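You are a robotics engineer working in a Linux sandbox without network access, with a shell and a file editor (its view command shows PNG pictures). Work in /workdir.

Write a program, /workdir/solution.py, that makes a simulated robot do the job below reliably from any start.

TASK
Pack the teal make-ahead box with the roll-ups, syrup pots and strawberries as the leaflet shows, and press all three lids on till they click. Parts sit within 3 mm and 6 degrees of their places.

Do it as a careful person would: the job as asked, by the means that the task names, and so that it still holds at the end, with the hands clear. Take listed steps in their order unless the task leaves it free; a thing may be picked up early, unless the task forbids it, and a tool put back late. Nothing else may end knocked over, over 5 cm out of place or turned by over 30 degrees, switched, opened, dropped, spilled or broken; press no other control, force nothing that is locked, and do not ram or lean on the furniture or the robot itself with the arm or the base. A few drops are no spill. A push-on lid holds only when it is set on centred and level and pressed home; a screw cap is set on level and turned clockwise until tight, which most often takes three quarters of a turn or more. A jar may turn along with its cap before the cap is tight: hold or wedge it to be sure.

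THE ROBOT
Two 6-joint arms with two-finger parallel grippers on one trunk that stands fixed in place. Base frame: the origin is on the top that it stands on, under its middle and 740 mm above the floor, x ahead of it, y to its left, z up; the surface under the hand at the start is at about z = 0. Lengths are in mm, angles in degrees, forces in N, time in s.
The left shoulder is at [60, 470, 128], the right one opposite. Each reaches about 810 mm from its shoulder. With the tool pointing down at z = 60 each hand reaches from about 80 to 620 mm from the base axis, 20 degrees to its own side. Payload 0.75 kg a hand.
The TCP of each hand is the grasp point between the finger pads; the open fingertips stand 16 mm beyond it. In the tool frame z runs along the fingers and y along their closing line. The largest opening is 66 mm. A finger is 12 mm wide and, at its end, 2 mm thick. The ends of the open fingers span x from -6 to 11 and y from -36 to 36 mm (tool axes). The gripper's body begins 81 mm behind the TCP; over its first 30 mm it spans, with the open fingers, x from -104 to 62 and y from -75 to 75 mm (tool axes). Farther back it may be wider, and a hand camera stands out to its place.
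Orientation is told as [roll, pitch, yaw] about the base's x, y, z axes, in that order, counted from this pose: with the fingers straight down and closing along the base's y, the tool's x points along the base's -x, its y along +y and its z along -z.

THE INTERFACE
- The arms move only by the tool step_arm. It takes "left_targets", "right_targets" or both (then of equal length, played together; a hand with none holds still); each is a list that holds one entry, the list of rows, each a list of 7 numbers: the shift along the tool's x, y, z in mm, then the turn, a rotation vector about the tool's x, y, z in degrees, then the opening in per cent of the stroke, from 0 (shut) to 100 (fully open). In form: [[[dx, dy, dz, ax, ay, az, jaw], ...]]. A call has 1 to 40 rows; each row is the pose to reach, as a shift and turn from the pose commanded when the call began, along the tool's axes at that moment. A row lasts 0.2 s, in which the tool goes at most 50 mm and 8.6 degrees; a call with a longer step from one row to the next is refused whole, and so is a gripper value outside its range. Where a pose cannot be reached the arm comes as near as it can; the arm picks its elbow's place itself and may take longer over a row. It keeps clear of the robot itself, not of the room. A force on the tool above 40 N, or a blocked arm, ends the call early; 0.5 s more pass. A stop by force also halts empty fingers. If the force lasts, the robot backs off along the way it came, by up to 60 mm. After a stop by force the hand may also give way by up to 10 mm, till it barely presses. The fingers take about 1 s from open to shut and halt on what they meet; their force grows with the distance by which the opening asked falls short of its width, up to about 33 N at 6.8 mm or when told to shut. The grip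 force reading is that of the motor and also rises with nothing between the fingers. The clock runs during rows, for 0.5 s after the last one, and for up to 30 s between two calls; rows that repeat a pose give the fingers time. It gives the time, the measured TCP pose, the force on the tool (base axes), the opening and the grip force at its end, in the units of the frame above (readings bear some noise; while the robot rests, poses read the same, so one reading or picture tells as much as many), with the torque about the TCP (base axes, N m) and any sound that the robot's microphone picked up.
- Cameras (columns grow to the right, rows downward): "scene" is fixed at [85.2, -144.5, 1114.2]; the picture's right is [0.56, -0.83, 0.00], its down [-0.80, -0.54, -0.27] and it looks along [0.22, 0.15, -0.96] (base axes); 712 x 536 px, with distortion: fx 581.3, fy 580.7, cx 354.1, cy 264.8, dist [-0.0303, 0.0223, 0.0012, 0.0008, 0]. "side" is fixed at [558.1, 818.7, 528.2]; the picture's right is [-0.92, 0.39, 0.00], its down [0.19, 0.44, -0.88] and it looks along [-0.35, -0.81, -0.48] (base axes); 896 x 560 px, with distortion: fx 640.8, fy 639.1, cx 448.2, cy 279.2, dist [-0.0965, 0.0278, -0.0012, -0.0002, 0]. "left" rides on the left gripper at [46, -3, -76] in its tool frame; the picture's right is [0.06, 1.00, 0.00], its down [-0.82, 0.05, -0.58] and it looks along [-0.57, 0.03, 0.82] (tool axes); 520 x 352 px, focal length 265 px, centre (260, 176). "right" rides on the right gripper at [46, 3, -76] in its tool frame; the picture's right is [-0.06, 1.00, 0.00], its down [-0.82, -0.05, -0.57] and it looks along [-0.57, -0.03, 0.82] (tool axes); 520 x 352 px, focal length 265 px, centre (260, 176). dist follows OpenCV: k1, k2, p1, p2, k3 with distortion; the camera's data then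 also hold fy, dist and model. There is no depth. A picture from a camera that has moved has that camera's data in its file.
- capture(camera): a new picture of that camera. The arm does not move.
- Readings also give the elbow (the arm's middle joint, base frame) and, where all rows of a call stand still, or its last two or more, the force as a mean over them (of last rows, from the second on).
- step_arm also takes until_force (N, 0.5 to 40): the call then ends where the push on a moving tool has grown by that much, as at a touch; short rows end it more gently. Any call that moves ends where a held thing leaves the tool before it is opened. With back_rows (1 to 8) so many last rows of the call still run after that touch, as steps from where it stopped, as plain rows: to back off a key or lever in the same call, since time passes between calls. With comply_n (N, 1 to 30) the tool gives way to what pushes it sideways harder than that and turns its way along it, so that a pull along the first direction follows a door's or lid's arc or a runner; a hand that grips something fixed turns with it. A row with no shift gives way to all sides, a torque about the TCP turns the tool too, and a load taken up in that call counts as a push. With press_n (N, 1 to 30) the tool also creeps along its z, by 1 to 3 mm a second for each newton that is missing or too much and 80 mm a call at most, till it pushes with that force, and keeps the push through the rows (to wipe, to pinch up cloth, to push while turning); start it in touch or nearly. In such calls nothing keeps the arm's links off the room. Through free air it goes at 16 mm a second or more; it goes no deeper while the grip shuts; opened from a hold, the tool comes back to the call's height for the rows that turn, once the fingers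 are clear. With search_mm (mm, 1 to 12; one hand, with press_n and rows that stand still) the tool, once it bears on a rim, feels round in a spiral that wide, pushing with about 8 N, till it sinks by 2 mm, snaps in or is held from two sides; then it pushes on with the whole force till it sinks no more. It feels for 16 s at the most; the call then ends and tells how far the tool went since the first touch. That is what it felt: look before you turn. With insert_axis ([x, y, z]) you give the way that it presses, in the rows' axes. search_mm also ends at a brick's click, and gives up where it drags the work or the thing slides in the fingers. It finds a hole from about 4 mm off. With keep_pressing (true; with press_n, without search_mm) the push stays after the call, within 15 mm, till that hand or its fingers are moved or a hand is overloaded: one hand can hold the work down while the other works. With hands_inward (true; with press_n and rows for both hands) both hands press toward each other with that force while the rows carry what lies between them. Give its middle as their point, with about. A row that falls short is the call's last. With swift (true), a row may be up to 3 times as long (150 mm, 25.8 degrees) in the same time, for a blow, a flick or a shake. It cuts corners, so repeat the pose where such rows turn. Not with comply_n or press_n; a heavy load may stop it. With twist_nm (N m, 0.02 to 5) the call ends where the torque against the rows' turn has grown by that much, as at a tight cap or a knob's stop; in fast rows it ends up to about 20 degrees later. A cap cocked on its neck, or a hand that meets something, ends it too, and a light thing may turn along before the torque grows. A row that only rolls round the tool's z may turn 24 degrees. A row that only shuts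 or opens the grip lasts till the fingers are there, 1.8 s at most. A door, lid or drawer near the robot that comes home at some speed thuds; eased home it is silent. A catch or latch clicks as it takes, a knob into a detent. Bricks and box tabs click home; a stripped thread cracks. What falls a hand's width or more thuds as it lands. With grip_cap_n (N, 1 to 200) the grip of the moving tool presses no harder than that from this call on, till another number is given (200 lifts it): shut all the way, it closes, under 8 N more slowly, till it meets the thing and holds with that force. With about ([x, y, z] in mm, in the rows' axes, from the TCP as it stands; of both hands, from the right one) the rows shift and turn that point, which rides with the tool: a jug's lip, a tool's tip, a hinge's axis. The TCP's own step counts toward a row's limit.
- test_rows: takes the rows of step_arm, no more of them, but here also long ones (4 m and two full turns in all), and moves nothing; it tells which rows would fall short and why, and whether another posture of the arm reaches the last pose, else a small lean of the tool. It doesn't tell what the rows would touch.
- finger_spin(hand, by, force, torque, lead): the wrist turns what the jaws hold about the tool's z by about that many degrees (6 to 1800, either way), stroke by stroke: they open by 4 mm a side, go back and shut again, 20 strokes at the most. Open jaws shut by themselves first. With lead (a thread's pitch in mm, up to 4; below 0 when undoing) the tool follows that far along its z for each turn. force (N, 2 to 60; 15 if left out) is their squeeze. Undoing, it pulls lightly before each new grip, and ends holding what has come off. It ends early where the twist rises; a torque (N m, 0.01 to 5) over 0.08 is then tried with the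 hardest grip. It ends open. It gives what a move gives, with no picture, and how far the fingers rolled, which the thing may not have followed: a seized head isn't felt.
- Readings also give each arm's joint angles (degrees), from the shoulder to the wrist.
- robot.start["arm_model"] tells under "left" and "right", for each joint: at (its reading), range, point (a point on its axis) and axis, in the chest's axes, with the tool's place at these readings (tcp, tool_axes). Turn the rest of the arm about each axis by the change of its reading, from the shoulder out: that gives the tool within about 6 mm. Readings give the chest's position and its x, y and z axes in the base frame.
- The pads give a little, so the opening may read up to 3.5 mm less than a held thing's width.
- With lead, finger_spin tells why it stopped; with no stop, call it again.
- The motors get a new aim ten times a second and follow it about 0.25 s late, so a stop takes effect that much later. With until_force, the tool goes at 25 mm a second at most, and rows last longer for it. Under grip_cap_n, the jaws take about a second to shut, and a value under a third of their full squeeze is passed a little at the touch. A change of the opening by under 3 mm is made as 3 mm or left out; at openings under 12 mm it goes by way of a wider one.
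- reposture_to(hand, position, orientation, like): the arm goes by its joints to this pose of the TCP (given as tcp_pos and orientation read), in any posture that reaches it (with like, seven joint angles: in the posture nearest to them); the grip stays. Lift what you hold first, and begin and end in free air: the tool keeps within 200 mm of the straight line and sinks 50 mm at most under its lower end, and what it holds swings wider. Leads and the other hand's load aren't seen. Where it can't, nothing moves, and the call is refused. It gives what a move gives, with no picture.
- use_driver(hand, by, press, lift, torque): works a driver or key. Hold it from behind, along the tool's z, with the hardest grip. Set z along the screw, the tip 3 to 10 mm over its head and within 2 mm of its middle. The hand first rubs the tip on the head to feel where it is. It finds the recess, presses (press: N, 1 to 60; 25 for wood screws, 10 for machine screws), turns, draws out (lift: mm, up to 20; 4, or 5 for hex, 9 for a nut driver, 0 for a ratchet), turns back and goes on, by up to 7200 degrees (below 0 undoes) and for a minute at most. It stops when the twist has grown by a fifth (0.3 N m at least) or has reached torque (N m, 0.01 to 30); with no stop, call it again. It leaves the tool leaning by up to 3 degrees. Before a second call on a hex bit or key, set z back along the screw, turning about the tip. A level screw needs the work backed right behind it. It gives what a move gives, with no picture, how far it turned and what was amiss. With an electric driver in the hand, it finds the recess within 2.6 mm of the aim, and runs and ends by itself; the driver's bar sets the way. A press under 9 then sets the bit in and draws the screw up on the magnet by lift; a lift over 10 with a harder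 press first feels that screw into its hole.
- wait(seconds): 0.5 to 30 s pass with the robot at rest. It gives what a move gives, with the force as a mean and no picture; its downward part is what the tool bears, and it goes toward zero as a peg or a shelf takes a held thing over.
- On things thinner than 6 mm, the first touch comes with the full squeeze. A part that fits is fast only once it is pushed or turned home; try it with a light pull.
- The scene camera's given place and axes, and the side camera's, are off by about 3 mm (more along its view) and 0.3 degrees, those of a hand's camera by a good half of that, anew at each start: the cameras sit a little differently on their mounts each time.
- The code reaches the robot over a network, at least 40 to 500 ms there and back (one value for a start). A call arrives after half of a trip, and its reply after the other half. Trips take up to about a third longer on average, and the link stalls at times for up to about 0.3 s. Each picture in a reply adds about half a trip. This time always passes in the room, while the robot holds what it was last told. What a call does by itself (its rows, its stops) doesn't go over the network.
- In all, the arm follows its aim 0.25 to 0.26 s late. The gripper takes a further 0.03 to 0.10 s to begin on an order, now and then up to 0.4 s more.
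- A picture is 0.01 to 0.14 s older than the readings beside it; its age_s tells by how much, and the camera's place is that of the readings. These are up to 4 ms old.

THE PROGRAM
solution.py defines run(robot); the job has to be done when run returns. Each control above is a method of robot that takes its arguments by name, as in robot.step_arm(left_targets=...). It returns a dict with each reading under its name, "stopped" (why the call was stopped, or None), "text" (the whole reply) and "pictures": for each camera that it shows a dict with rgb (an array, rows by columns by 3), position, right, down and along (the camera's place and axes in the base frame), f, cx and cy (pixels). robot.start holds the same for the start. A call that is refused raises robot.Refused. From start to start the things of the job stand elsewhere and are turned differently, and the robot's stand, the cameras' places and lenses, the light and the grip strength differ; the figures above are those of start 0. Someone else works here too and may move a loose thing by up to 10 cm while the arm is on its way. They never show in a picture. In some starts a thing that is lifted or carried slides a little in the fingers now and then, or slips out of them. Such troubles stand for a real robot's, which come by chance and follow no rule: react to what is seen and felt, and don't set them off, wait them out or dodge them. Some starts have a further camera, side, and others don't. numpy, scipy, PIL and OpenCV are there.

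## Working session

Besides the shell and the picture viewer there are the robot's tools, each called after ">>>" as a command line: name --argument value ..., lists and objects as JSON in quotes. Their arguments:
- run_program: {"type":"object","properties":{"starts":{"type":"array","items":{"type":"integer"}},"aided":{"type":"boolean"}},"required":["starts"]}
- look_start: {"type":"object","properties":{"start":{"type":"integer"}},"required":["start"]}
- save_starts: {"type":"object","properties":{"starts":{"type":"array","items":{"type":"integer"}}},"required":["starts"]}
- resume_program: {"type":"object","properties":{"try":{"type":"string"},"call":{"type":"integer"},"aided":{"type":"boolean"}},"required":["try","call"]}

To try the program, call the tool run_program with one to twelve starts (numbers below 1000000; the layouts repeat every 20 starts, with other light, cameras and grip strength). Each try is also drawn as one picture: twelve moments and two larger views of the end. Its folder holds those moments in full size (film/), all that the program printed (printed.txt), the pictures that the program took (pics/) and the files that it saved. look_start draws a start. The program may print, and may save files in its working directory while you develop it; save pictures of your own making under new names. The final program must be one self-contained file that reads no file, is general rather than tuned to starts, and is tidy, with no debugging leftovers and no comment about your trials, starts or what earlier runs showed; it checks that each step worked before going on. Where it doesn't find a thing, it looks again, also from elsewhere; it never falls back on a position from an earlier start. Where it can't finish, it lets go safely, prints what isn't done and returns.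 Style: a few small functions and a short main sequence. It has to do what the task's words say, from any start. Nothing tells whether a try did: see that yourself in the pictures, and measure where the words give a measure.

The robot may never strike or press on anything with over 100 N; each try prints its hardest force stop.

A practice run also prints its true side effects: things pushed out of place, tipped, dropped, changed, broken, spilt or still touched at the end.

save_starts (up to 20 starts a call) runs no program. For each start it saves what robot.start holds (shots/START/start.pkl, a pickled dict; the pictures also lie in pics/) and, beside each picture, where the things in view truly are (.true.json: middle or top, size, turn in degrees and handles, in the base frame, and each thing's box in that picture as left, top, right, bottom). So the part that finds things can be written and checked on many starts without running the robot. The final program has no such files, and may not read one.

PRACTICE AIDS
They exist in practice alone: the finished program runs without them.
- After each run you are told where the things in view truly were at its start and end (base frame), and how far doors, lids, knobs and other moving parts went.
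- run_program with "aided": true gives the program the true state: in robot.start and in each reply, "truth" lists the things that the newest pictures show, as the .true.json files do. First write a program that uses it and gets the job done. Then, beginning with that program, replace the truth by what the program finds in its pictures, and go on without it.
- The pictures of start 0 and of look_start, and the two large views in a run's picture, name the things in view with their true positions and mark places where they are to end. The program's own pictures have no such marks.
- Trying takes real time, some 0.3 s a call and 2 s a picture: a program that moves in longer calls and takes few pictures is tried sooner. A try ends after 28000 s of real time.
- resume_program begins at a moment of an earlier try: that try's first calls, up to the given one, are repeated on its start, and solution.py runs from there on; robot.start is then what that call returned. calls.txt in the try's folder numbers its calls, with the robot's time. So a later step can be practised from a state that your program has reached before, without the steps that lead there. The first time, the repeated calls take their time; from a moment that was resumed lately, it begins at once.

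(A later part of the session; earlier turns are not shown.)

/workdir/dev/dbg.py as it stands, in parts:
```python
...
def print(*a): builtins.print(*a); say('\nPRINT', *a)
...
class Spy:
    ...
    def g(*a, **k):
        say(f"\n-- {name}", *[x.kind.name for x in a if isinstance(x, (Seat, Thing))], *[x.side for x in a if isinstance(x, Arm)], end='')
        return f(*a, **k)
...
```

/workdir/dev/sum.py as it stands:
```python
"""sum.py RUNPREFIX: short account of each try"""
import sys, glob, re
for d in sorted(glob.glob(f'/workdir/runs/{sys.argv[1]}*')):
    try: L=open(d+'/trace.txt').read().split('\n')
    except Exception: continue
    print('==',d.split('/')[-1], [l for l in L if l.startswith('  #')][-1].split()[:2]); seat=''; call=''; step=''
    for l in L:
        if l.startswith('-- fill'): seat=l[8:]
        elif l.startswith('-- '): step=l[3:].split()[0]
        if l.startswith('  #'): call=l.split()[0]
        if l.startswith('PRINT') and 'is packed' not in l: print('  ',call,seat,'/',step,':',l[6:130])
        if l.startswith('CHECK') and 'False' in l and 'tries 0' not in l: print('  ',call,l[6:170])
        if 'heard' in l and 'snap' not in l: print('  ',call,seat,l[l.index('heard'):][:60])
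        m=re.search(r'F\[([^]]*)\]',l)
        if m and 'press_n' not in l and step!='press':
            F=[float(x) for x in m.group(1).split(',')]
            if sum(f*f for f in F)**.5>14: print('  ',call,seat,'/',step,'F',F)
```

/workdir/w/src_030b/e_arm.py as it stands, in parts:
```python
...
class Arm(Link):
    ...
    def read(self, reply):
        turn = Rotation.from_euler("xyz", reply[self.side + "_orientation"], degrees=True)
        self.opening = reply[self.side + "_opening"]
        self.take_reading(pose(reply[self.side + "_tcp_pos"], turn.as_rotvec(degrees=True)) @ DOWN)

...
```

```bash
cd /workdir; python3 dev/sum.py 031; python3 dev/score.py 031; cat dev/seg.sh dev/tr.sh; tail -60 runs/031_start60/trace.txt | cut -c1-220
```

```text
== 031_start58 ['#572', 't=858']
   #213 roll-up False offset [1.8  1.29 0.52] tries 1 rel [ 1.7  1.7  1.2  0.  -0.1  0.5] TRUE in box (-55.0 -64.0 21.0 | 0.0 tilt 0.0) 13
== 031_start59 ['#564', 't=1003']
== 031_start60 ['#293', 't=547']
   #283 roll-up / carry : Setback: the box is not where it was
   #286 roll-up / recover : Stopped: stopped in row 1 (left hand): the held thing left the tool; the commanded pose is now the measured one
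   #293 roll-up / let_go : Not done: roll-up, syrup pot, syrup pot, pot lid, pot lid, strawberry, strawberry, box lid
== 031_start61 ['#587', 't=1019']
   #303 rack False offset [2.54 0.97 0.43] tries 1 rel [  -2.3   -1.8    0.7    0.1   -0.2 -179.6] TRUE in box (-56.0 -2.0 4.0 | 1.0 tilt 0.0) 0
   #309 rack False offset [2.46 1.01 0.33] tries 1 rel [  -2.4   -1.6    0.7    0.1   -0.3 -179.7] TRUE in box (-56.0 -2.0 4.0 | 1.0 tilt 0.0) 0
   #361 syrup pot / carry : Setback: the syrup pot goes in beside its slot
   #388 syrup pot / approach : Setback: the syrup pot is not where it was
   #406 syrup pot / approach : Setback: the syrup pot is not where it was
   #428 syrup pot False offset [12.26 17.5   9.58] tries 2 rel [ 10.    7.1  12.6   2.8 -10.3  91.9] TRUE in box (83.4 47.9 9.5 | 107.0 tilt 0.0) 70
   #446 syrup pot / carry F [-2.9, -8.8, 13.2]
   #447 syrup pot / carry F [-2.0, -9.3, 16.5]
   #450 syrup pot / carry F [-1.6, -8.1, 12.8]
   #456 syrup pot / approach : Setback: the syrup pot is not where it was
   #489 syrup pot / approach : Setback: the syrup pot is not where it was
   #520 syrup pot / approach : Setback: the syrup pot is not where it was
   #553 syrup pot / approach : Setback: the syrup pot is not where it was
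   #582 syrup pot / approach : Setback: the syrup pot is not where it was
   #585 syrup pot / recover : Stopped: the syrup pot could not be put in place
   #587 syrup pot / recover : Not done: syrup pot, syrup pot, pot lid, pot lid, strawberry, strawberry, box lid
== 031_start65 ['#594', 't=928']
   #169 rack False offset [2.21 0.17 0.14] tries 1 rel [ -2.2   1.4  -0.   -0.2   0.1 180. ] TRUE in box (-57.0 2.0 4.0 | 0.0 tilt 0.0) 0
   #538 box lid / carry : Setback: stopped in row 12 (right hand): the held thing left the tool; the commanded pose is now the measured one
   #548 box lid / approach : Setback: the box lid is not where it was
   #560 box lid False offset [100.76   6.13   3.  ] tries 1 rel [ 100.6    6.6    5.1   -1.7   -4.4 -179.8] TRUE in box (101.0 7.0 52.5 | 0.0 tilt 0.0) 4
== 031_start66 ['#571', 't=888']
   #172 rack False offset [1.24 1.25 0.41] tries 1 rel [ -1.4   0.7   0.5   0.4   0.5 179.9] TRUE in box (-56.0 0.0 4.0 | 1.0 tilt 0.0) 0
== 031_start67 ['#567', 't=827']
   #176 rack False offset [1.89 0.96 0.42] tries 1 rel [ -0.4  -1.7   0.5  -0.4   0.3 179.7] TRUE in box (-54.0 -1.0 4.0 | -1.0 tilt 0.0) 0
== 031_start68 ['#550', 't=929']
== 031_start69 ['#307', 't=516']
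   #155 rack / carry : Setback: stopped in row 7 (left hand): the held thing left the tool; the commanded pose is now the measured one
   #165 rack False offset [334.84   0.65   6.79] tries 1 rel [-320.9  225.8    0.4    0.    -0.3  173.2] TRUE in box (-375.0 224.0 5.0 | -7.0 tilt 0.0) 0
   #264 roll-up False offset [1.96 0.74 0.39] tries 1 rel [  -1.9   -1.9    0.7   -0.    -0.1 -179.6] TRUE in box (-53.0 -64.0 21.0 | 1.0 tilt 0.0) 12
   #297 roll-up / carry : Setback: the box is not where it was
   #301 roll-up / recover : Stopped: stopped in row 7 (left hand): the held thing left the tool; the commanded pose is now the measured one
   #307 roll-up / let_go : Not done: roll-up, roll-up, syrup pot, syrup pot, pot lid, pot lid, strawberry, strawberry, box lid
== 031_start70 ['#624', 't=930']
   #137 rack / approach : Setback: the rack is not where it was
   #311 roll-up False offset [ 3.19 -0.75  0.5 ] tries 1 rel [ 3.1 -2.  -0.8 -0.1 -0.1  0.5] TRUE in box (-55.0 28.0 21.0 | 0.0 tilt 0.0) 15
   #539 strawberry False offset [2.87 0.3  0.93] tries 1 rel [ 0.6  2.8  0.3 -0.1  0.  -0.9] TRUE in box (33.2 -46.6 4.3 | 88.0 tilt 0.0) 0
   #558 strawberry False offset [3.04 0.41 0.13] tries 2 rel [ 2.7 -1.5  0.4  0.2  0.1 -0. ] TRUE in box (37.2 -44.7 4.3 | 88.0 tilt 0.0) 0
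031_start58  divid: 0.8 divid: 1.0 rack: 1.0 roll-: 1.9 1.1 1.1 2.1 pot: 1.6 0.9 lid: 0.9 1.6 straw: 1.4 0.6 lid: 0.0
031_start59  divid: 1.0 divid: 1.5 rack: 0.9 roll-: 2.1 1.9 2.3 2.1 pot: 1.7 1.4 lid: 1.4 1.7 straw: 1.2 0.8 lid: 1.4
031_start60  divid: 1.4 divid: 1.8 rack: 0.0 roll-: 286.9! 2.2 1.5 2.2 pot: 492.1! 417.2! lid: 203.7! 366.6! straw: 295.3/-90°! 220.5/-90°! lid: 389.9!
031_start61  divid: 2.1 divid: 1.0 rack: 1.5 roll-: 0.9 1.1 1.2 0.8 pot: 492.1! 7.9! lid: 277.9! 380.4! straw: 280.6/-88°! 205.6/-88°! lid: 397.5!
031_start65  divid: 1.0 divid: 1.8 rack: 1.0 roll-: 1.5 1.1 0.8 1.2 pot: 1.5 0.5 lid: 0.5 1.5 straw: 1.0 0.2 lid: 0.0
031_start66  divid: 1.0 divid: 1.8 rack: 1.0 roll-: 2.7 0.5 3.1! 0.2 pot: 1.4 1.8 lid: 1.8 1.4 straw: 1.4 0.4 lid: 1.0
031_start67  divid: 1.0 divid: 1.8 rack: 0.0 roll-: 1.5 0.9 1.2 2.3 pot: 2.7 1.1 lid: 1.8 2.7 straw: 1.3 1.0 lid: 1.0
031_start68  divid: 1.0 divid: 1.5 rack: 1.0 roll-: 1.5 0.1 1.1 1.6 pot: 0.1 1.2 lid: 1.2 1.1 straw: 1.6 1.3 lid: 1.0
031_start69  divid: 1.0 divid: 1.1 rack: 0.0 roll-: 299.9! 259.9! 3.0! 1.2 pot: 517.9! 443.0! lid: 290.5! 317.9! straw: 321.1/-90°! 246.2/-90°! lid: 366.6!
031_start70  divid: 1.0 divid: 1.8 rack: 0.1 roll-: 1.3 1.1 1.5 1.5 pot: 2.4 0.8 lid: 0.8 2.4 straw: 2.3 1.6 lid: 3.6!
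#!/bin/bash
# seg.sh RUN from to : trace lines between two calls, without the things out of focus
W=2000 /workdir/dev/tr.sh $1 | awk -v a=$2 -v b=$3 '{if(match($0,/#[0-9]+/)) n=substr($0,RSTART+1,RLENGTH-1)+0} n>=a&&n<=b' | python3 -c "
import sys,re
for l in sys.stdin:
    l=l.rstrip()
    if l.startswith('LOOK'):
        h,t=l.split('s:',1); l=h.rsplit(' ',1)[0]+':'+';'.join(p for p in t.split(';') if ('<' in p and ((' NO ' not in p and ' ?? ' not in p) or p.count('/')>2 or p is t.split(';')[-1])) or 'SOUGHT' in p or ' d[' in p)
    l=re.sub(r\"\{'until_force': 15\}|; the commanded.*|\s+$\",'',l); print(re.sub(r' +',' ',l)[:${W:-220}])"
#!/bin/bash
# tr.sh RUN [pattern] : filtered trace
f=$(ls -d /workdir/runs/$1* | head -1)/trace.txt
sed -E 's/ ERR\([^)]*\)//g' $f | grep -E "${2:-.}" | cut -c1-${W:-240}
-- carry roll-up left
  #250 t=453 l (437.4 236.0 103.0 | 90.6 tilt 10.9) o19.8 F[-0.1, 1.1, -2.7] g4.9    miss [ 1.1  1.  -0.3]
  #251 t=459 l (170.6 65.5 103.4 | 90.0 tilt 11.0) o19.6 F[0.7, -1.1, -1.6] g4.5    miss [1.3 0.6 1.8]
LOOK 96 #252 left 0.6s: box <0.98/0.96/0 0.99/0.98/0> ERR(8.8 -0.4 -0.1|0.3); rack <0.94/0.92/0 0.93/0.92/0> ERR(9.3 -0.1 0.4|0.1); roll-up ERR(10.1 0.6 -0.9|0.5); roll-up ERR(8.6 2.5 0.6|0.2); pot lid ERR(8.1 0.0 0.1|0.
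LOOK 97 #253 right 0.9s: box <0.98/0.92/2 0.99/0.92/0> ERR(8.9 -0.3 -0.1|0.3); rack <0.85/0.75/0 0.85/0.74/0> ERR(9.4 -0.0 0.4|0.1); roll-up ERR(9.8 -0.2 1.1|0.2); roll-up ERR(9.8 0.7 -0.6|0.5); roll-up ERR(8.7 2.6 0.5|0
  #254 t=465 l (169.7 64.8 51.9 | 89.6 tilt 11.1) o19.6 F[0.6, -0.9, 1.1] g4.6    miss [ 0.3 -0.6 -0.8]
  #255 t=466 l (169.9 64.5 42.5 | 89.7 tilt 11.2) o19.6 F[0.1, 0.0, 1.0] g4.6    miss [ 0.5 -0.9 -0.2]
LOOK 98 #256 left 0.5s: box <0.63/0.65/0 0.77/0.78/0> ERR(8.9 -0.3 -0.1|0.3); rack <0.80/0.81/1 0.81/0.82/0> ERR(9.4 -0.1 0.4|0.0); roll-up ERR(9.8 0.6 -0.4|0.5); roll-up ERR(8.9 2.2 0.6|0.1); long divider ERR(8.3 -0.4 0
LOOK 99 #257 right 0.8s: box <0.97/0.90/1 0.97/0.90/0> ERR(9.0 -0.2 -0.1|0.2); rack <0.77/0.69/0 0.78/0.70/0> ERR(9.5 -0.0 0.4|0.0); roll-up ERR(9.8 -0.1 1.1|0.2); roll-up ERR(9.7 0.7 -0.2|0.5); roll-up ERR(8.9 2.2 0.5|0
  #258 t=470 l (169.1 65.8 39.1 | 90.1 tilt 11.1) o19.6 F[0.6, -3.9, -0.6] g4.9    miss [-0.4  0.3 -1.7] OFF [0.4 9.4 0.4]
  #259 t=472 l (168.7 65.5 31.6 | 89.8 tilt 11.0) o19.6 F[1.0, -0.2, 0.8] g5.1    miss [-0.8  0.1 -1.2]
LOOK 100 #260 left 0.6s: box <0.80/0.83/0 0.80/0.82/0> ERR(9.0 -0.3 -0.1|0.1); rack <0.87/0.84/1 0.88/0.84/0> ERR(9.4 -0.1 0.4|-0.3); roll-up ERR(9.7 0.3 -0.2|0.2); roll-up ERR(9.0 2.2 0.5|-0.2); long divider ERR(8.4 -0.
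LOOK 101 #261 right 0.9s: box <0.98/0.90/1 0.98/0.90/0> ERR(9.2 -0.2 -0.1|0.1); rack <0.80/0.72/0 0.82/0.72/0> ERR(9.4 0.0 0.4|-0.2); roll-up ERR(9.8 -0.1 1.1|0.2); roll-up ERR(9.6 0.4 -0.1|0.3); roll-up ERR(9.0 2.3 0.5|
  #262 t=476 l (169.8 65.5 31.2 | 89.5 tilt 11.0) o19.6 F[-0.2, -2.7, -1.4] g4.7    miss [ 0.1 -0.  -1.3]
-- let_go roll-up rack left
  #263 t=477 l (170.5 65.5 31.8 | 89.6 tilt 11.1) o29.6 F[0.8, -3.7, -0.7] g0.1   
  #264 t=480 l (158.2 67.1 95.9 | 89.6 tilt 11.2) o29.6 F[-0.3, -0.3, -1.5] g0.0    miss [ 0.1 -0.3  0.1]
-- approach roll-up left
  #265 t=482 l (152.3 98.9 134.5 | 90.0 tilt 10.9) o65.7 F[-0.3, -2.7, 0.0] g0.0    miss [ 2.2 -1.1  0.5]
LOOK 102 #266 left 0.8s: box <0.87/0.83/2 0.87/0.83/1> ERR(9.2 0.1 -0.1|0.3); rack <0.94/0.87/1 0.93/0.86/0> ERR(9.1 0.3 0.4|0.2); roll-up ?? <0.40/0.39/0>; roll-up ERR(8.8 2.0 0.6|0.3); pot lid ERR(8.1 0.1 0.0|0.0); lon
  #267 t=485 l (156.4 65.7 94.9 | 90.3 tilt 11.2) o65.7 F[-0.5, 3.2, -0.1] g0.2    miss [ 1.4  1.6 -0.8]
LOOK 103 #268 left 0.7s: box <0.95/0.89/1 0.96/0.91/1> ERR(9.1 0.1 -0.1|0.3); rack <0.75/0.79/1 0.76/0.79/0> ERR(9.1 -0.1 0.4|0.1); roll-up ERR(9.3 0.6 -0.0|0.6); roll-up ERR(8.8 1.6 0.7|0.2); pot lid ERR(8.1 0.1 0.0|0.0
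LOOK 104 #269 right 0.8s: box <0.97/0.91/1 0.98/0.91/0> ERR(9.2 -0.0 -0.1|0.2); roll-up ERR(9.9 -0.1 1.1|0.2); roll-up ERR(8.8 1.1 -0.9|0.3); roll-up ERR(9.4 0.6 0.0|0.6); roll-up ERR(9.0 1.5 0.6|0.2); strawberry ERR(10.
CHECK roll-up True offset [0.93 0.17 0.68] tries 1 rel [-0.8  1.5 -0.4 -0.2  0.6  0.2] TRUE in box (-52.0 -27.0 21.0 | 0.0 tilt 0.0) 14
-- fill roll-up
-- approach roll-up left
  #270 t=490 r (296.9 -137.8 211.4 | -69.8 tilt 32.2) o66.0 F[-2.4, -1.6, -1.3] g0.0    miss [-0.1  0.8 -0.2]
  #271 t=494 l (515.5 271.9 137.2 | 90.5 tilt 10.8) o65.7 F[-5.1, 2.2, -1.3] g0.0    miss [-0.3  3.   0.5]
LOOK 105 #272 left 0.3s: strawberry ERR(10.1 1.1 -0.1|0.2); strawberry ERR(9.8 0.9 0.2|1.4); roll-up <0.99/0.99/2 0.99/0.99/0> ERR(10.1 -0.1 1.0|0.1)
  #273 t=496 l (507.6 231.5 96.6 | 89.7 tilt 11.0) o65.7 F[0.5, -0.9, 1.5] g0.2    miss [-0.6 -2.4  0.9]
LOOK 106 #274 left 0.2s: roll-up <1.00/1.00/0 0.99/0.99/0> ERR(10.1 -0.1 1.0|0.0)
CHECK roll-up False offset [187.29   2.56   0.11] tries 0 rel [ 168.8 -270.7    2.5    0.     0.1    0. ]
-- grasp roll-up left
  #275 t=500 l (506.5 231.8 93.1 | 90.0 tilt 11.3) o40.6 F[-2.9, 1.5, -0.5] g0.1   
  #276 t=502 l (500.1 233.3 57.9 | 90.3 tilt 10.8) o40.6 F[4.7, -2.4, 0.0] g0.1 {'until_force': 15}   miss [-0.6 -0.6  1.4]
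LOOK 107 #277 left 0.1s: roll-up <0.98/0.98/1 0.98/0.98/0> ERR(10.1 -0.1 1.0|-0.0)
  #278 t=506 l (495.9 233.8 34.0 | 89.8 tilt 11.1) o40.6 F[0.0, -0.6, 1.3] g0.1 {'until_force': 15}   miss [-0.2 -0.1  0.3]
  #279 t=508 l (495.8 234.6 32.3 | 89.8 tilt 11.1) o21.6 F[-1.1, -0.1, 0.8] g4.1 {'grip_cap_n': 4}  
  #280 t=511 l (495.6 234.0 56.7 | 89.8 tilt 11.2) o21.4 F[0.1, -0.2, -1.9] g4.2    miss [-0.2 -0.6 -0.7]
LOOK 108 #281 left 0.1s: roll-up <0.96/0.96/4 0.97/0.96/0> ERR(11.2 -0.9 0.2|-0.3)
-- insert roll-up left
-- carry roll-up left
  #282 t=514 l (495.8 232.3 106.2 | 90.0 tilt 10.9) o22.5 F[1.6, -0.9, -1.5] g2.0    miss [ 0.6 -0.5  2.6]
  #283 t=519 l (242.3 72.8 102.5 | 92.2 tilt 10.3) o23.8 F[6.7, -1.7, 0.9] g5.9    miss [17.  8.  0.]
LOOK 109 #284 left 0.4s: box NO <0.17/0.16/0 0.23/0.23/2>; rack NO <0.20/0.20/4 0.25/0.24/2>; roll-up NO <0.13/0.14/0>; roll-up NO <0.02/0.02/0>; roll-up NO <0.03/0.06/1>; roll-up NO <0.03/0.03/0 0.07/0.07/1 0.08/0.09/1>
LOOK 110 #285 right 0.6s: box NO <0.05/0.12/1 0.18/0.17/2>; rack NO <0.06/0.14/0 0.09/0.16/0>; roll-up NO <0.08/0.08/0>; roll-up NO <0.07/0.07/0>; roll-up NO <0.02/0.02/0>; strawberry ERR(10.1 1.0 -0.1|0.2); strawberry E
PRINT Setback: the box is not where it was

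-- recover
  #286 t=523 l (224.4 65.2 103.5 | 90.1 tilt 10.9) o0.0 F[-0.3, 0.4, -0.5] g21.9  stopped in row 1 (left hand): the held thing left the tool; the commanded pose is now the measured one ['stopped in row 1 (left hand): the
PRINT Stopped: stopped in row 1 (left hand): the held thing left the tool; the commanded pose is now the measured one

  #288 t=533 l (497.8 232.0 39.7 | 90.2 tilt 10.5) o0.0 F[0.6, 0.2, 0.8] g21.8    miss [ 1.8 -1.7  7. ]
  #289 t=534 l (497.7 232.3 39.3 | 90.2 tilt 10.6) o0.0 F[-0.3, -0.8, 1.0] g22.1    miss [ 1.7 -1.5  6.6]
-- let_go roll-up left
  #290 t=536 l (497.0 232.6 37.0 | 90.3 tilt 10.6) o41.5 F[0.2, -0.2, 0.6] g0.1   
  #291 t=539 l (508.4 232.7 99.1 | 90.3 tilt 10.2) o41.5 F[-2.9, 0.8, -0.6] g0.0    miss [ 0.5 -1.2  3.3]
  #292 t=543 l (248.5 490.2 249.4 | 130.3 tilt 1.3) o41.5 F[-0.2, -0.6, -2.0] g0.1    miss [-1.5  0.2 -0.6]
  #293 t=547 r (249.2 -489.5 251.5 | -129.8 tilt 0.2) o66.0 F[1.7, 0.4, 0.4] g0.1    miss [-0.8  0.5  1.5]
PRINT Not done: roll-up, syrup pot, syrup pot, pot lid, pot lid, strawberry, strawberry, box lid
```

```bash
cd /workdir && W=200 dev/seg.sh 031_start69 285 307; python3 dev/lv.py 031_start60 108,109,110 3 1 raw
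```

```text
 #285 t=468 l (444.2 372.3 133.9 | 90.5 tilt 11.2) o65.6 F[-3.9, 0.8, -1.4] g0.0 miss [-2.2 0.8 -3.3]
LOOK 109 #286 left: roll-up <0.96/0.96/1 0.96/0.96/0>
 #287 t=470 l (437.9 335.1 94.2 | 90.1 tilt 10.8) o65.6 F[0.8, -0.2, 2.5] g0.0 miss [-0.7 -1.3 -1.5]
LOOK 110 #288 left: roll-up <0.98/0.98/1 0.97/0.97/0>
CHECK roll-up False offset [204.44 3.09 0.19] tries 0 rel [-194.5 210.2 3. -0.2 -0. 179.9]
-- grasp roll-up left
 #289 t=473 l (436.9 334.2 91.3 | 90.2 tilt 11.0) o40.8 F[1.3, 0.1, 0.0] g0.0
 #290 t=476 l (433.1 334.9 57.6 | 90.3 tilt 10.7) o40.8 F[1.2, -0.6, 1.3] g0.0 miss [ 2. -1.5 0.5]
LOOK 111 #291 left: roll-up <0.96/0.96/0 0.97/0.97/0>
 #292 t=478 l (428.0 335.9 34.1 | 90.0 tilt 11.0) o40.8 F[1.5, 0.6, 1.9] g0.0 miss [ 1.4 -0.5 -0.2]
 #293 t=481 l (427.6 335.3 32.4 | 90.1 tilt 11.0) o22.0 F[-1.1, 0.1, 1.9] g2.8 {'grip_cap_n': 4}
 #294 t=483 l (429.6 334.4 57.1 | 90.1 tilt 11.2) o22.0 F[0.9, 0.0, -1.9] g2.8 miss [ 1.9 -0.9 -0.3]
LOOK 112 #295 left: roll-up <0.96/0.96/1 0.96/0.96/1>
-- insert roll-up left
-- carry roll-up left
 #296 t=485 l (432.0 333.6 102.4 | 90.0 tilt 11.5) o22.8 F[-0.1, 0.0, -1.9] g1.6 miss [ 1.4 -0.8 -0.1]
 #297 t=491 l (218.7 137.2 102.5 | 91.4 tilt 11.0) o22.4 F[1.9, -2.0, -1.0] g2.1 miss [ 1.3 -2.1 0.4]
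LOOK 113 #298 left: box NO <0.18/0.18/2 0.28/0.27/4>; rack NO <0.01/0.04/0 0.01/0.07/0>; roll-up NO <0.06/0.06/0 0.05/0.06/0 0.07/0.07/0>
LOOK 114 #299 right: box NO <0.16/0.17/1 0.32/0.32/8>; rack NO <0.02/0.13/0 0.02/0.13/0>; roll-up NO <0.11/0.10/0 0.16/0.16/0 0.16/0.15/1>
PRINT Setback: the box is not where it was
-- recover
 #300 t=493 l (218.6 137.4 102.7 | 91.4 tilt 11.0) o22.4 F[2.0, -1.9, -0.7] g1.9
 #301 t=496 l (228.5 142.8 166.9 | 91.2 tilt 11.6) o0.0 F[0.4, -1.3, -0.5] g0.0 stopped in row 7 (left hand): the held thing left the tool
PRINT Stopped: stopped in row 7 (left hand): the held thing left the tool
 #302 t=504 l (428.5 332.8 38.5 | 91.0 tilt 10.7) o0.0 F[1.3, -0.2, 2.0] g6.4 miss [ 2.1 -2.3 5.8]
 #303 t=505 l (427.1 332.2 37.1 | 91.0 tilt 10.6) o0.0 F[0.5, -0.4, 0.9] g6.3 miss [ 0.8 -3. 4.4]
-- let_go roll-up left
 #304 t=507 l (426.6 332.5 36.0 | 91.0 tilt 10.7) o41.2 F[0.3, -0.2, 1.6] g0.0
 #305 t=509 l (438.2 331.2 100.2 | 90.9 tilt 10.4) o41.2 F[-0.8, -0.7, -2.3] g0.0 miss [ 0.4 -2.3 4.5]
 #306 t=512 l (249.2 489.1 251.2 | 129.9 tilt 0.9) o41.2 F[0.3, 0.5, -2.6] g0.0 miss [-0.8 -0.9 1.2]
 #307 t=516 r (246.1 -489.3 248.5 | -130.3 tilt 0.2) o65.6 F[1.8, 1.0, 0.8] g0.1 miss [-3.9 0.7 -1.5]
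PRINT Not done: roll-up, roll-up, syrup pot, syrup pot, pot lid, pot lid, strawberry, strawberry, box lid
```

View /workdir/w/s.png

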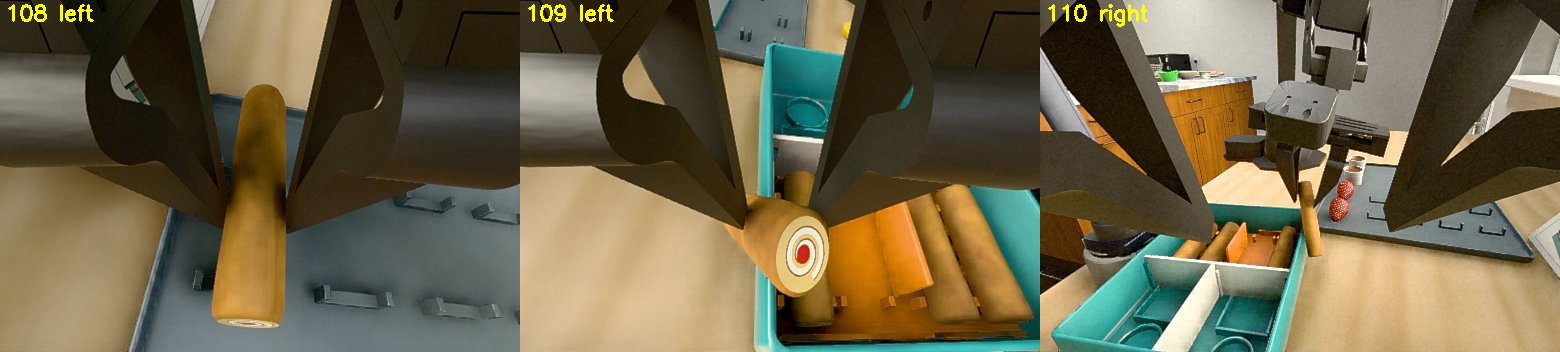

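```bash
cd /workdir && cat > dev/rollgrip.py <<'EOF'
"""rollgrip.py RUNPREFIX...: opening / grip force along each roll-up carry"""
import sys, glob, re
for pat in sys.argv[1:]:
  for d in sorted(glob.glob(f'/workdir/runs/{pat}*')):
    try: L=open(d+'/trace.txt').read().split('\n')
    except Exception: continue
    seq=None
    for l in L:
        if l.startswith('-- grasp roll-up'): seq=[]; first=None
        elif seq is not None and l.startswith('  #'):
            m=re.search(r'#(\d+) t=\d+ (\w) .*tilt ([\d.]+)\) o([\d.]+) F\[[^]]*\] g([-\d.]+)',l)
            if not m: continue
            if 'grip_cap_n' in l: seq=[]; first=(m.group(1),m.group(2),m.group(3))
            if first and m.group(2)==first[1]: seq.append((float(m.group(4)),float(m.group(5))))
        elif seq and (l.startswith('-- let_go') or l.startswith('-- recover')):
            print(d.split('/')[-1],first,' '.join('%.1f/%.1f'%s for s in seq[:7]), l[3:10]); seq=None
EOF
python3 dev/rollgrip.py 031 030 | cut -c1-150
```

```text
031_start58 ('194', 'l', '17.1') 20.7/3.1 20.9/4.1 20.9/4.0 20.9/4.3 20.9/3.6 20.9/4.0 20.9/4.0 let_go 
031_start58 ('220', 'l', '17.0') 21.4/2.4 21.6/2.9 21.6/3.2 let_go 
031_start58 ('241', 'l', '17.1') 22.6/11.7 21.9/3.4 21.9/3.1 21.9/3.6 21.9/3.5 21.9/2.9 21.9/3.1 let_go 
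031_start58 ('273', 'l', '10.8') 22.1/3.2 22.1/2.4 22.1/2.6 22.1/3.0 22.1/2.7 22.1/3.2 22.1/2.6 let_go 
031_start58 ('304', 'l', '11.2') 21.1/10.1 21.3/4.3 21.3/4.2 21.3/4.5 21.3/4.5 21.3/4.3 21.3/4.8 let_go 
031_start59 ('191', 'l', '17.4') 20.2/9.8 20.9/4.8 20.9/4.3 20.9/4.9 20.9/4.6 20.9/5.0 20.9/4.7 let_go 
031_start59 ('224', 'l', '17.0') 20.5/8.7 20.9/4.4 20.9/3.6 20.9/4.0 20.9/4.3 20.9/4.3 20.9/4.5 let_go 
031_start59 ('256', 'l', '11.0') 21.3/4.1 21.3/4.4 21.3/4.3 21.3/4.1 21.3/4.0 21.3/4.3 21.3/4.1 let_go 
031_start59 ('288', 'l', '11.3') 22.2/3.6 22.0/2.3 22.0/2.6 22.2/3.0 22.2/2.8 22.2/3.0 22.0/3.2 let_go 
031_start60 ('184', 'l', '17.1') 20.2/1.5 20.7/5.5 20.7/5.1 20.5/4.8 20.5/4.8 20.5/5.7 20.5/4.5 let_go 
031_start60 ('215', 'l', '17.2') 20.5/3.6 20.7/4.3 20.7/4.2 20.7/4.4 20.7/4.5 20.7/3.8 20.7/4.0 let_go 
031_start60 ('247', 'l', '11.1') 19.2/9.9 19.8/5.1 19.8/4.9 19.6/4.5 19.6/4.6 19.6/4.6 19.6/4.9 let_go 
031_start60 ('279', 'l', '11.1') 21.6/4.1 21.4/4.2 22.5/2.0 23.8/5.9 recover
031_start61 ('184', 'l', '17.3') 22.0/2.7 22.0/3.0 22.0/2.8 22.0/3.0 22.0/3.1 22.0/3.1 22.0/3.0 let_go 
031_start61 ('216', 'l', '17.1') 22.3/2.4 22.3/3.1 22.3/3.1 22.3/2.8 22.3/3.0 22.3/2.5 22.3/2.6 let_go 
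031_start61 ('250', 'l', '10.9') 22.3/2.6 22.5/2.2 22.5/2.7 22.5/2.2 22.5/2.5 22.5/3.1 22.5/2.1 let_go 
031_start61 ('283', 'l', '11.1') 21.8/2.5 22.0/3.5 22.0/3.5 22.0/3.1 22.0/3.0 22.0/3.3 22.0/3.1 let_go 
031_start65 ('199', 'l', '17.3') 21.1/5.5 21.1/5.3 21.1/5.8 21.1/4.8 21.1/5.0 21.1/5.1 21.1/5.0 let_go 
031_start65 ('231', 'l', '17.0') 20.8/4.1 20.8/4.5 20.8/4.6 20.8/5.0 20.8/4.2 20.8/4.5 20.8/4.7 let_go 
031_start65 ('263', 'l', '10.7') 20.0/9.8 20.2/4.8 20.2/4.7 20.2/5.1 20.2/4.5 20.2/4.4 20.2/4.8 let_go 
031_start65 ('295', 'l', '11.1') 22.1/3.5 22.1/3.1 22.1/3.4 22.1/3.6 22.1/3.3 22.1/4.2 22.1/3.8 let_go 
031_start66 ('201', 'l', '17.1') 21.2/3.3 21.0/3.9 21.0/3.3 21.0/4.1 21.0/3.7 21.0/4.1 21.0/4.0 let_go 
031_start66 ('233', 'l', '16.7') 19.5/2.2 20.0/4.5 20.0/5.0 20.0/4.5 20.0/4.9 20.0/4.1 20.0/4.7 let_go 
031_start66 ('265', 'l', '11.1') 20.2/10.5 20.8/3.9 20.8/3.5 20.8/3.6 20.8/4.1 20.8/4.1 20.8/4.5 let_go 
031_start66 ('296', 'l', '11.3') 21.5/3.7 21.5/4.3 21.5/3.9 21.5/4.0 21.5/4.0 21.5/4.4 21.5/4.4 let_go 
031_start67 ('204', 'l', '17.2') 21.3/4.1 21.3/3.9 21.3/3.7 21.3/3.6 21.3/4.4 21.3/3.6 21.3/3.7 let_go 
031_start67 ('237', 'l', '16.8') 22.4/2.7 22.4/2.8 22.4/2.5 22.4/2.6 22.4/3.0 22.4/2.0 22.4/3.2 let_go 
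031_start67 ('268', 'l', '10.9') 22.0/3.3 22.0/2.8 22.0/2.9 22.0/3.3 22.0/3.1 22.0/3.2 22.0/3.0 let_go 
031_start67 ('300', 'l', '11.1') 22.0/4.4 21.7/3.3 21.7/3.5 21.7/3.2 21.7/4.1 21.7/4.0 21.7/3.6 let_go 
031_start68 ('189', 'l', '17.2') 20.0/10.5 21.1/3.6 21.1/3.2 21.1/3.3 20.7/3.8 20.7/3.8 20.7/3.4 let_go 
031_start68 ('220', 'l', '17.0') 22.9/2.5 21.8/3.3 21.8/3.5 21.8/3.1 21.8/3.8 21.8/3.6 21.8/3.7 let_go 
031_start68 ('251', 'l', '11.3') 20.0/1.3 20.4/5.4 20.4/4.9 20.4/5.2 20.4/5.6 20.4/5.5 20.4/5.5 let_go 
031_start68 ('284', 'l', '11.0') 22.2/2.6 22.2/3.2 22.2/2.8 22.2/2.9 22.2/2.5 22.2/2.9 22.2/3.4 let_go 
031_start69 ('212', 'l', '17.0') 22.4/2.9 22.4/3.7 22.4/2.9 22.4/2.9 22.4/3.0 22.4/2.8 22.4/3.3 let_go 
031_start69 ('243', 'l', '17.0') 20.0/9.4 20.8/4.9 20.8/4.5 20.8/4.9 20.8/4.0 20.8/4.5 20.8/5.3 let_go 
031_start69 ('271', 'l', '17.4') 20.4/9.4 20.8/3.5 20.8/4.2 20.8/4.3 let_go 
031_start69 ('293', 'l', '11.0') 22.0/2.8 22.0/2.8 22.8/1.6 22.4/2.1 recover
031_start70 ('192', 'l', '17.2') 20.2/2.0 20.9/3.5 20.9/4.3 20.9/4.1 20.9/3.7 20.9/3.8 20.9/4.2 let_go 
031_start70 ('225', 'l', '17.2') 20.5/1.3 21.4/4.1 21.4/4.2 21.4/4.5 21.4/4.1 21.4/4.3 21.4/4.3 let_go 
031_start70 ('257', 'l', '11.0') 20.7/4.6 20.7/4.3 20.7/5.2 20.7/4.1 20.7/5.0 20.7/4.7 20.7/4.1 let_go 
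031_start70 ('289', 'l', '11.1') 19.1/9.6 19.1/4.5 19.1/5.0 19.1/4.6 19.1/3.9 19.1/4.8 19.1/4.3 let_go 
031_start70 ('318', 'l', '11.1') 18.6/2.0 19.6/4.5 19.6/4.7 19.6/4.0 19.6/3.7 let_go 
030_start43 ('186', 'l', '17.2') 21.9/2.9 21.9/3.1 21.9/3.0 21.9/3.2 21.9/3.6 21.9/2.7 21.9/3.8 let_go 
030_start43 ('218', 'l', '16.7') 19.7/9.6 20.2/5.0 20.2/5.2 20.2/5.2 20.2/5.4 20.2/5.3 20.2/5.0 let_go 
030_start43 ('250', 'l', '11.1') 20.8/3.7 20.8/4.3 20.8/4.5 20.8/4.6 20.8/4.2 20.8/4.5 20.8/4.5 let_go 
030_start43 ('283', 'l', '11.1') 19.7/7.1 20.2/5.2 20.2/4.8 20.2/4.3 20.2/4.7 20.2/4.7 20.2/4.3 let_go 
030_start59 ('185', 'l', '17.0') 20.9/8.6 20.9/4.8 20.9/4.8 20.9/4.3 20.9/4.7 20.9/5.0 20.9/4.3 let_go 
030_start59 ('217', 'l', '17.0') 20.7/5.1 20.9/5.6 20.9/5.3 20.9/5.6 20.9/5.3 20.9/5.6 20.9/5.1 let_go 
030_start59 ('248', 'l', '11.0') 19.8/11.0 20.2/5.9 20.2/6.0 20.2/5.6 20.2/5.3 20.2/5.3 20.2/5.5 let_go 
030_start59 ('279', 'l', '11.1') 19.8/5.0 20.0/5.6 20.0/6.0 20.0/5.8 20.0/5.8 20.0/6.0 20.0/6.6 let_go 
030_start60 ('194', 'l', '17.1') 20.4/9.7 20.4/5.4 20.4/5.6 20.4/5.4 20.4/5.1 20.4/5.0 20.4/5.5 let_go 
030_start60 ('237', 'l', '16.7') 21.2/3.6 21.3/4.0 21.3/4.2 21.3/4.0 21.3/3.6 21.3/3.9 21.3/3.7 let_go 
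030_start60 ('268', 'l', '10.8') 21.1/4.2 21.1/4.4 21.1/3.9 21.1/3.7 21.1/3.6 21.1/4.2 21.1/4.8 let_go 
030_start60 ('300', 'l', '11.1') 21.4/3.3 21.4/4.5 21.4/4.5 21.4/4.2 21.4/3.7 21.4/3.9 21.4/4.0 let_go 
030_start61 ('182', 'l', '17.0') 21.2/1.4 21.6/3.5 21.6/3.2 21.6/3.7 21.6/3.5 21.6/3.8 21.6/3.8 let_go 
030_start61 ('216', 'l', '17.1') 22.3/3.2 22.3/2.8 22.3/2.7 22.3/2.3 22.3/2.5 22.3/2.9 22.3/2.3 let_go 
030_start61 ('247', 'l', '11.0') 20.5/0.0 21.1/5.0 21.1/4.9 21.1/4.9 21.1/4.9 21.1/4.4 21.1/4.2 let_go 
030_start61 ('278', 'l', '11.2') 21.8/4.6 21.8/3.8 21.8/3.6 21.8/3.4 21.8/3.4 21.8/3.8 21.8/3.6 let_go 
030_start62 ('216', 'l', '17.1') 20.4/7.9 20.7/4.7 20.7/4.3 20.7/4.4 20.7/4.5 20.7/5.7 20.7/4.9 let_go 
030_start62 ('247', 'l', '16.9') 19.2/7.6 19.5/6.0 19.5/6.7 19.5/6.2 19.5/6.6 19.5/6.0 19.5/6.5 let_go 
030_start62 ('280', 'l', '11.0') 19.8/1.3 20.7/4.9 20.7/4.5 20.7/4.6 20.7/5.1 20.7/4.5 20.7/4.9 let_go 
030_start62 ('311', 'l', '10.9') 21.6/3.2 21.6/3.6 21.6/3.3 21.6/3.7 21.6/3.7 21.6/4.1 21.6/3.6 let_go 
030_start63 ('238', 'l', '17.1') 20.8/5.4 20.8/4.6 22.6/1.7 22.6/2.1 22.6/2.6 22.6/1.8 22.6/2.0 let_go 
030_start63 ('270', 'l', '16.8') 20.3/1.1 20.8/4.1 20.8/4.2 20.8/4.8 20.8/4.5 20.8/4.7 20.8/4.0 let_go 
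030_start63 ('301', 'l', '11.1') 21.6/3.6 21.6/2.9 21.6/3.6 21.6/3.4 21.6/3.2 21.6/3.5 21.6/3.2 let_go 
030_start63 ('332', 'l', '11.2') 21.8/2.8 22.1/2.8 22.1/2.9 22.1/3.3 22.1/3.6 22.1/3.0 22.1/3.0 let_go 
030_start64 ('183', 'l', '17.2') 22.0/3.3 22.0/3.2 22.0/2.9 22.0/3.4 22.0/3.1 22.0/3.1 22.0/3.2 let_go 
030_start64 ('216', 'l', '17.1') 21.5/3.7 21.5/4.3 21.5/4.2 21.5/3.9 21.5/4.1 21.5/3.2 21.5/4.2 let_go 
030_start64 ('248', 'l', '11.1') 21.2/4.0 21.2/4.5 21.2/4.5 21.2/3.9 21.2/4.0 21.2/4.1 21.2/3.7 let_go 
030_start64 ('279', 'l', '11.0') 23.2/2.0 21.5/4.1 21.5/3.6 21.5/4.2 21.5/4.2 21.5/4.2 21.5/4.6 let_go 
030_start65 ('196', 'l', '17.2') 21.9/3.3 21.9/2.7 21.9/3.5 21.9/3.7 21.9/3.2 21.9/3.1 21.9/3.1 let_go 
030_start65 ('228', 'l', '16.8') 21.1/4.6 21.1/4.9 21.1/4.6 21.1/4.0 21.1/4.8 21.1/4.4 21.1/4.3 let_go 
030_start65 ('262', 'l', '11.0') 19.7/5.9 19.7/6.4 19.7/6.2 19.7/6.2 19.7/5.9 19.7/5.8 19.7/5.8 let_go 
030_start65 ('293', 'l', '11.3') 20.2/10.3 20.8/5.4 20.8/4.9 20.8/5.4 20.8/5.7 20.8/5.4 20.8/5.3 let_go 
030_start66 ('192', 'l', '17.2') 19.8/10.0 20.2/5.1 20.2/4.7 20.2/4.7 20.2/4.8 20.2/4.7 20.2/4.6 let_go 
030_start66 ('224', 'l', '16.9') 19.5/2.6 20.2/4.8 20.2/4.6 20.2/4.5 20.2/4.8 20.2/4.4 20.2/4.4 let_go 
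030_start66 ('277', 'l', '10.9') 21.5/3.7 21.5/3.3 21.5/3.6 21.5/3.7 21.5/3.9 21.5/4.1 21.5/3.6 let_go 
030_start66 ('308', 'l', '11.1') 22.2/10.5 20.5/4.6 20.5/4.1 20.5/4.1 20.5/4.2 20.5/4.6 20.5/3.7 let_go 
```

```bash
cd /workdir && grep -n "ROLL = " -A3 w/src_028/c_parts.py w/src_030/c_parts.py; grep -n "def grasp" -A18 w/src_030/g_job.py
```

```text
w/src_028/c_parts.py:183:ROLL = Kind("roll-up", 4, roll_solids(), golden, ((27, 40), (0.56, 2), (40, 999)), axes=(0,),
w/src_028/c_parts.py-184-            holds=[(-12, 0, 0)], past=5, width=25.6, squeeze=4, soft=True, vague=0.015,
w/src_028/c_parts.py-185-            leans=[(lean, 0) for lean in (0, -11, 11, -17, 17)])
w/src_028/c_parts.py-186-CAP = Kind("pot lid", 2, [lathe([(24.1, 0), (24.1, 10.5)])], yellow, ((39, 62), (0.52, 2), (60, 999)),
--
w/src_030/c_parts.py:183:ROLL = Kind("roll-up", 4, roll_solids(), [golden], ((27, 40), (0.56, 2), (40, 999)), axes=(0,),
w/src_030/c_parts.py-184-            holds=[(-12, 0, 0)], past=5, width=25.6, squeeze=4, soft=True, vague=0.015,
w/src_030/c_parts.py-185-            leans=[(lean, 0) for lean in (0, -11, 11, -17, 17)])
w/src_030/c_parts.py-186-CAP = Kind("pot lid", 2, [lathe([(24.1, 0), (24.1, 10.5)])], [yellow], ((39, 62), (0.52, 2), (60, 999)),
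267:def grasp(room, arm, thing, grip):
268-    """Closes the hand on the thing below it."""
269-    kind, tool = thing.kind, upright(thing.place()) @ grip
270-    arm.set_jaw(jaw_for(room, thing, tool))
271-    arm.move(backed(tool, thing.span_z()[1] + 5), pace=8, until_force=15)
272-    insist(thing, room.look(arm.side, thing)[thing] is not False)
273-    tool = upright(thing.place()) @ grip
274-    arm.move(tool, pace=5, touch=True, until_force=15)
275-    if norm(arm.miss(tool)) > 4.5:
276-        raise Setback(f"the fingers do not get round the {kind.name}")
277-    arm.set_jaw(0, grip_cap_n=kind.squeeze)
278-    if not kind.fills(arm.opening):
279-        raise Setback(f"the fingers have missed the {kind.name}")
280-    thing.origin = upright(thing.place())
281-    thing.hold(arm, grip)
282-
283-
284-def pick_up(room, arm, thing, grip):
285-    grasp(room, arm, thing, grip)
```

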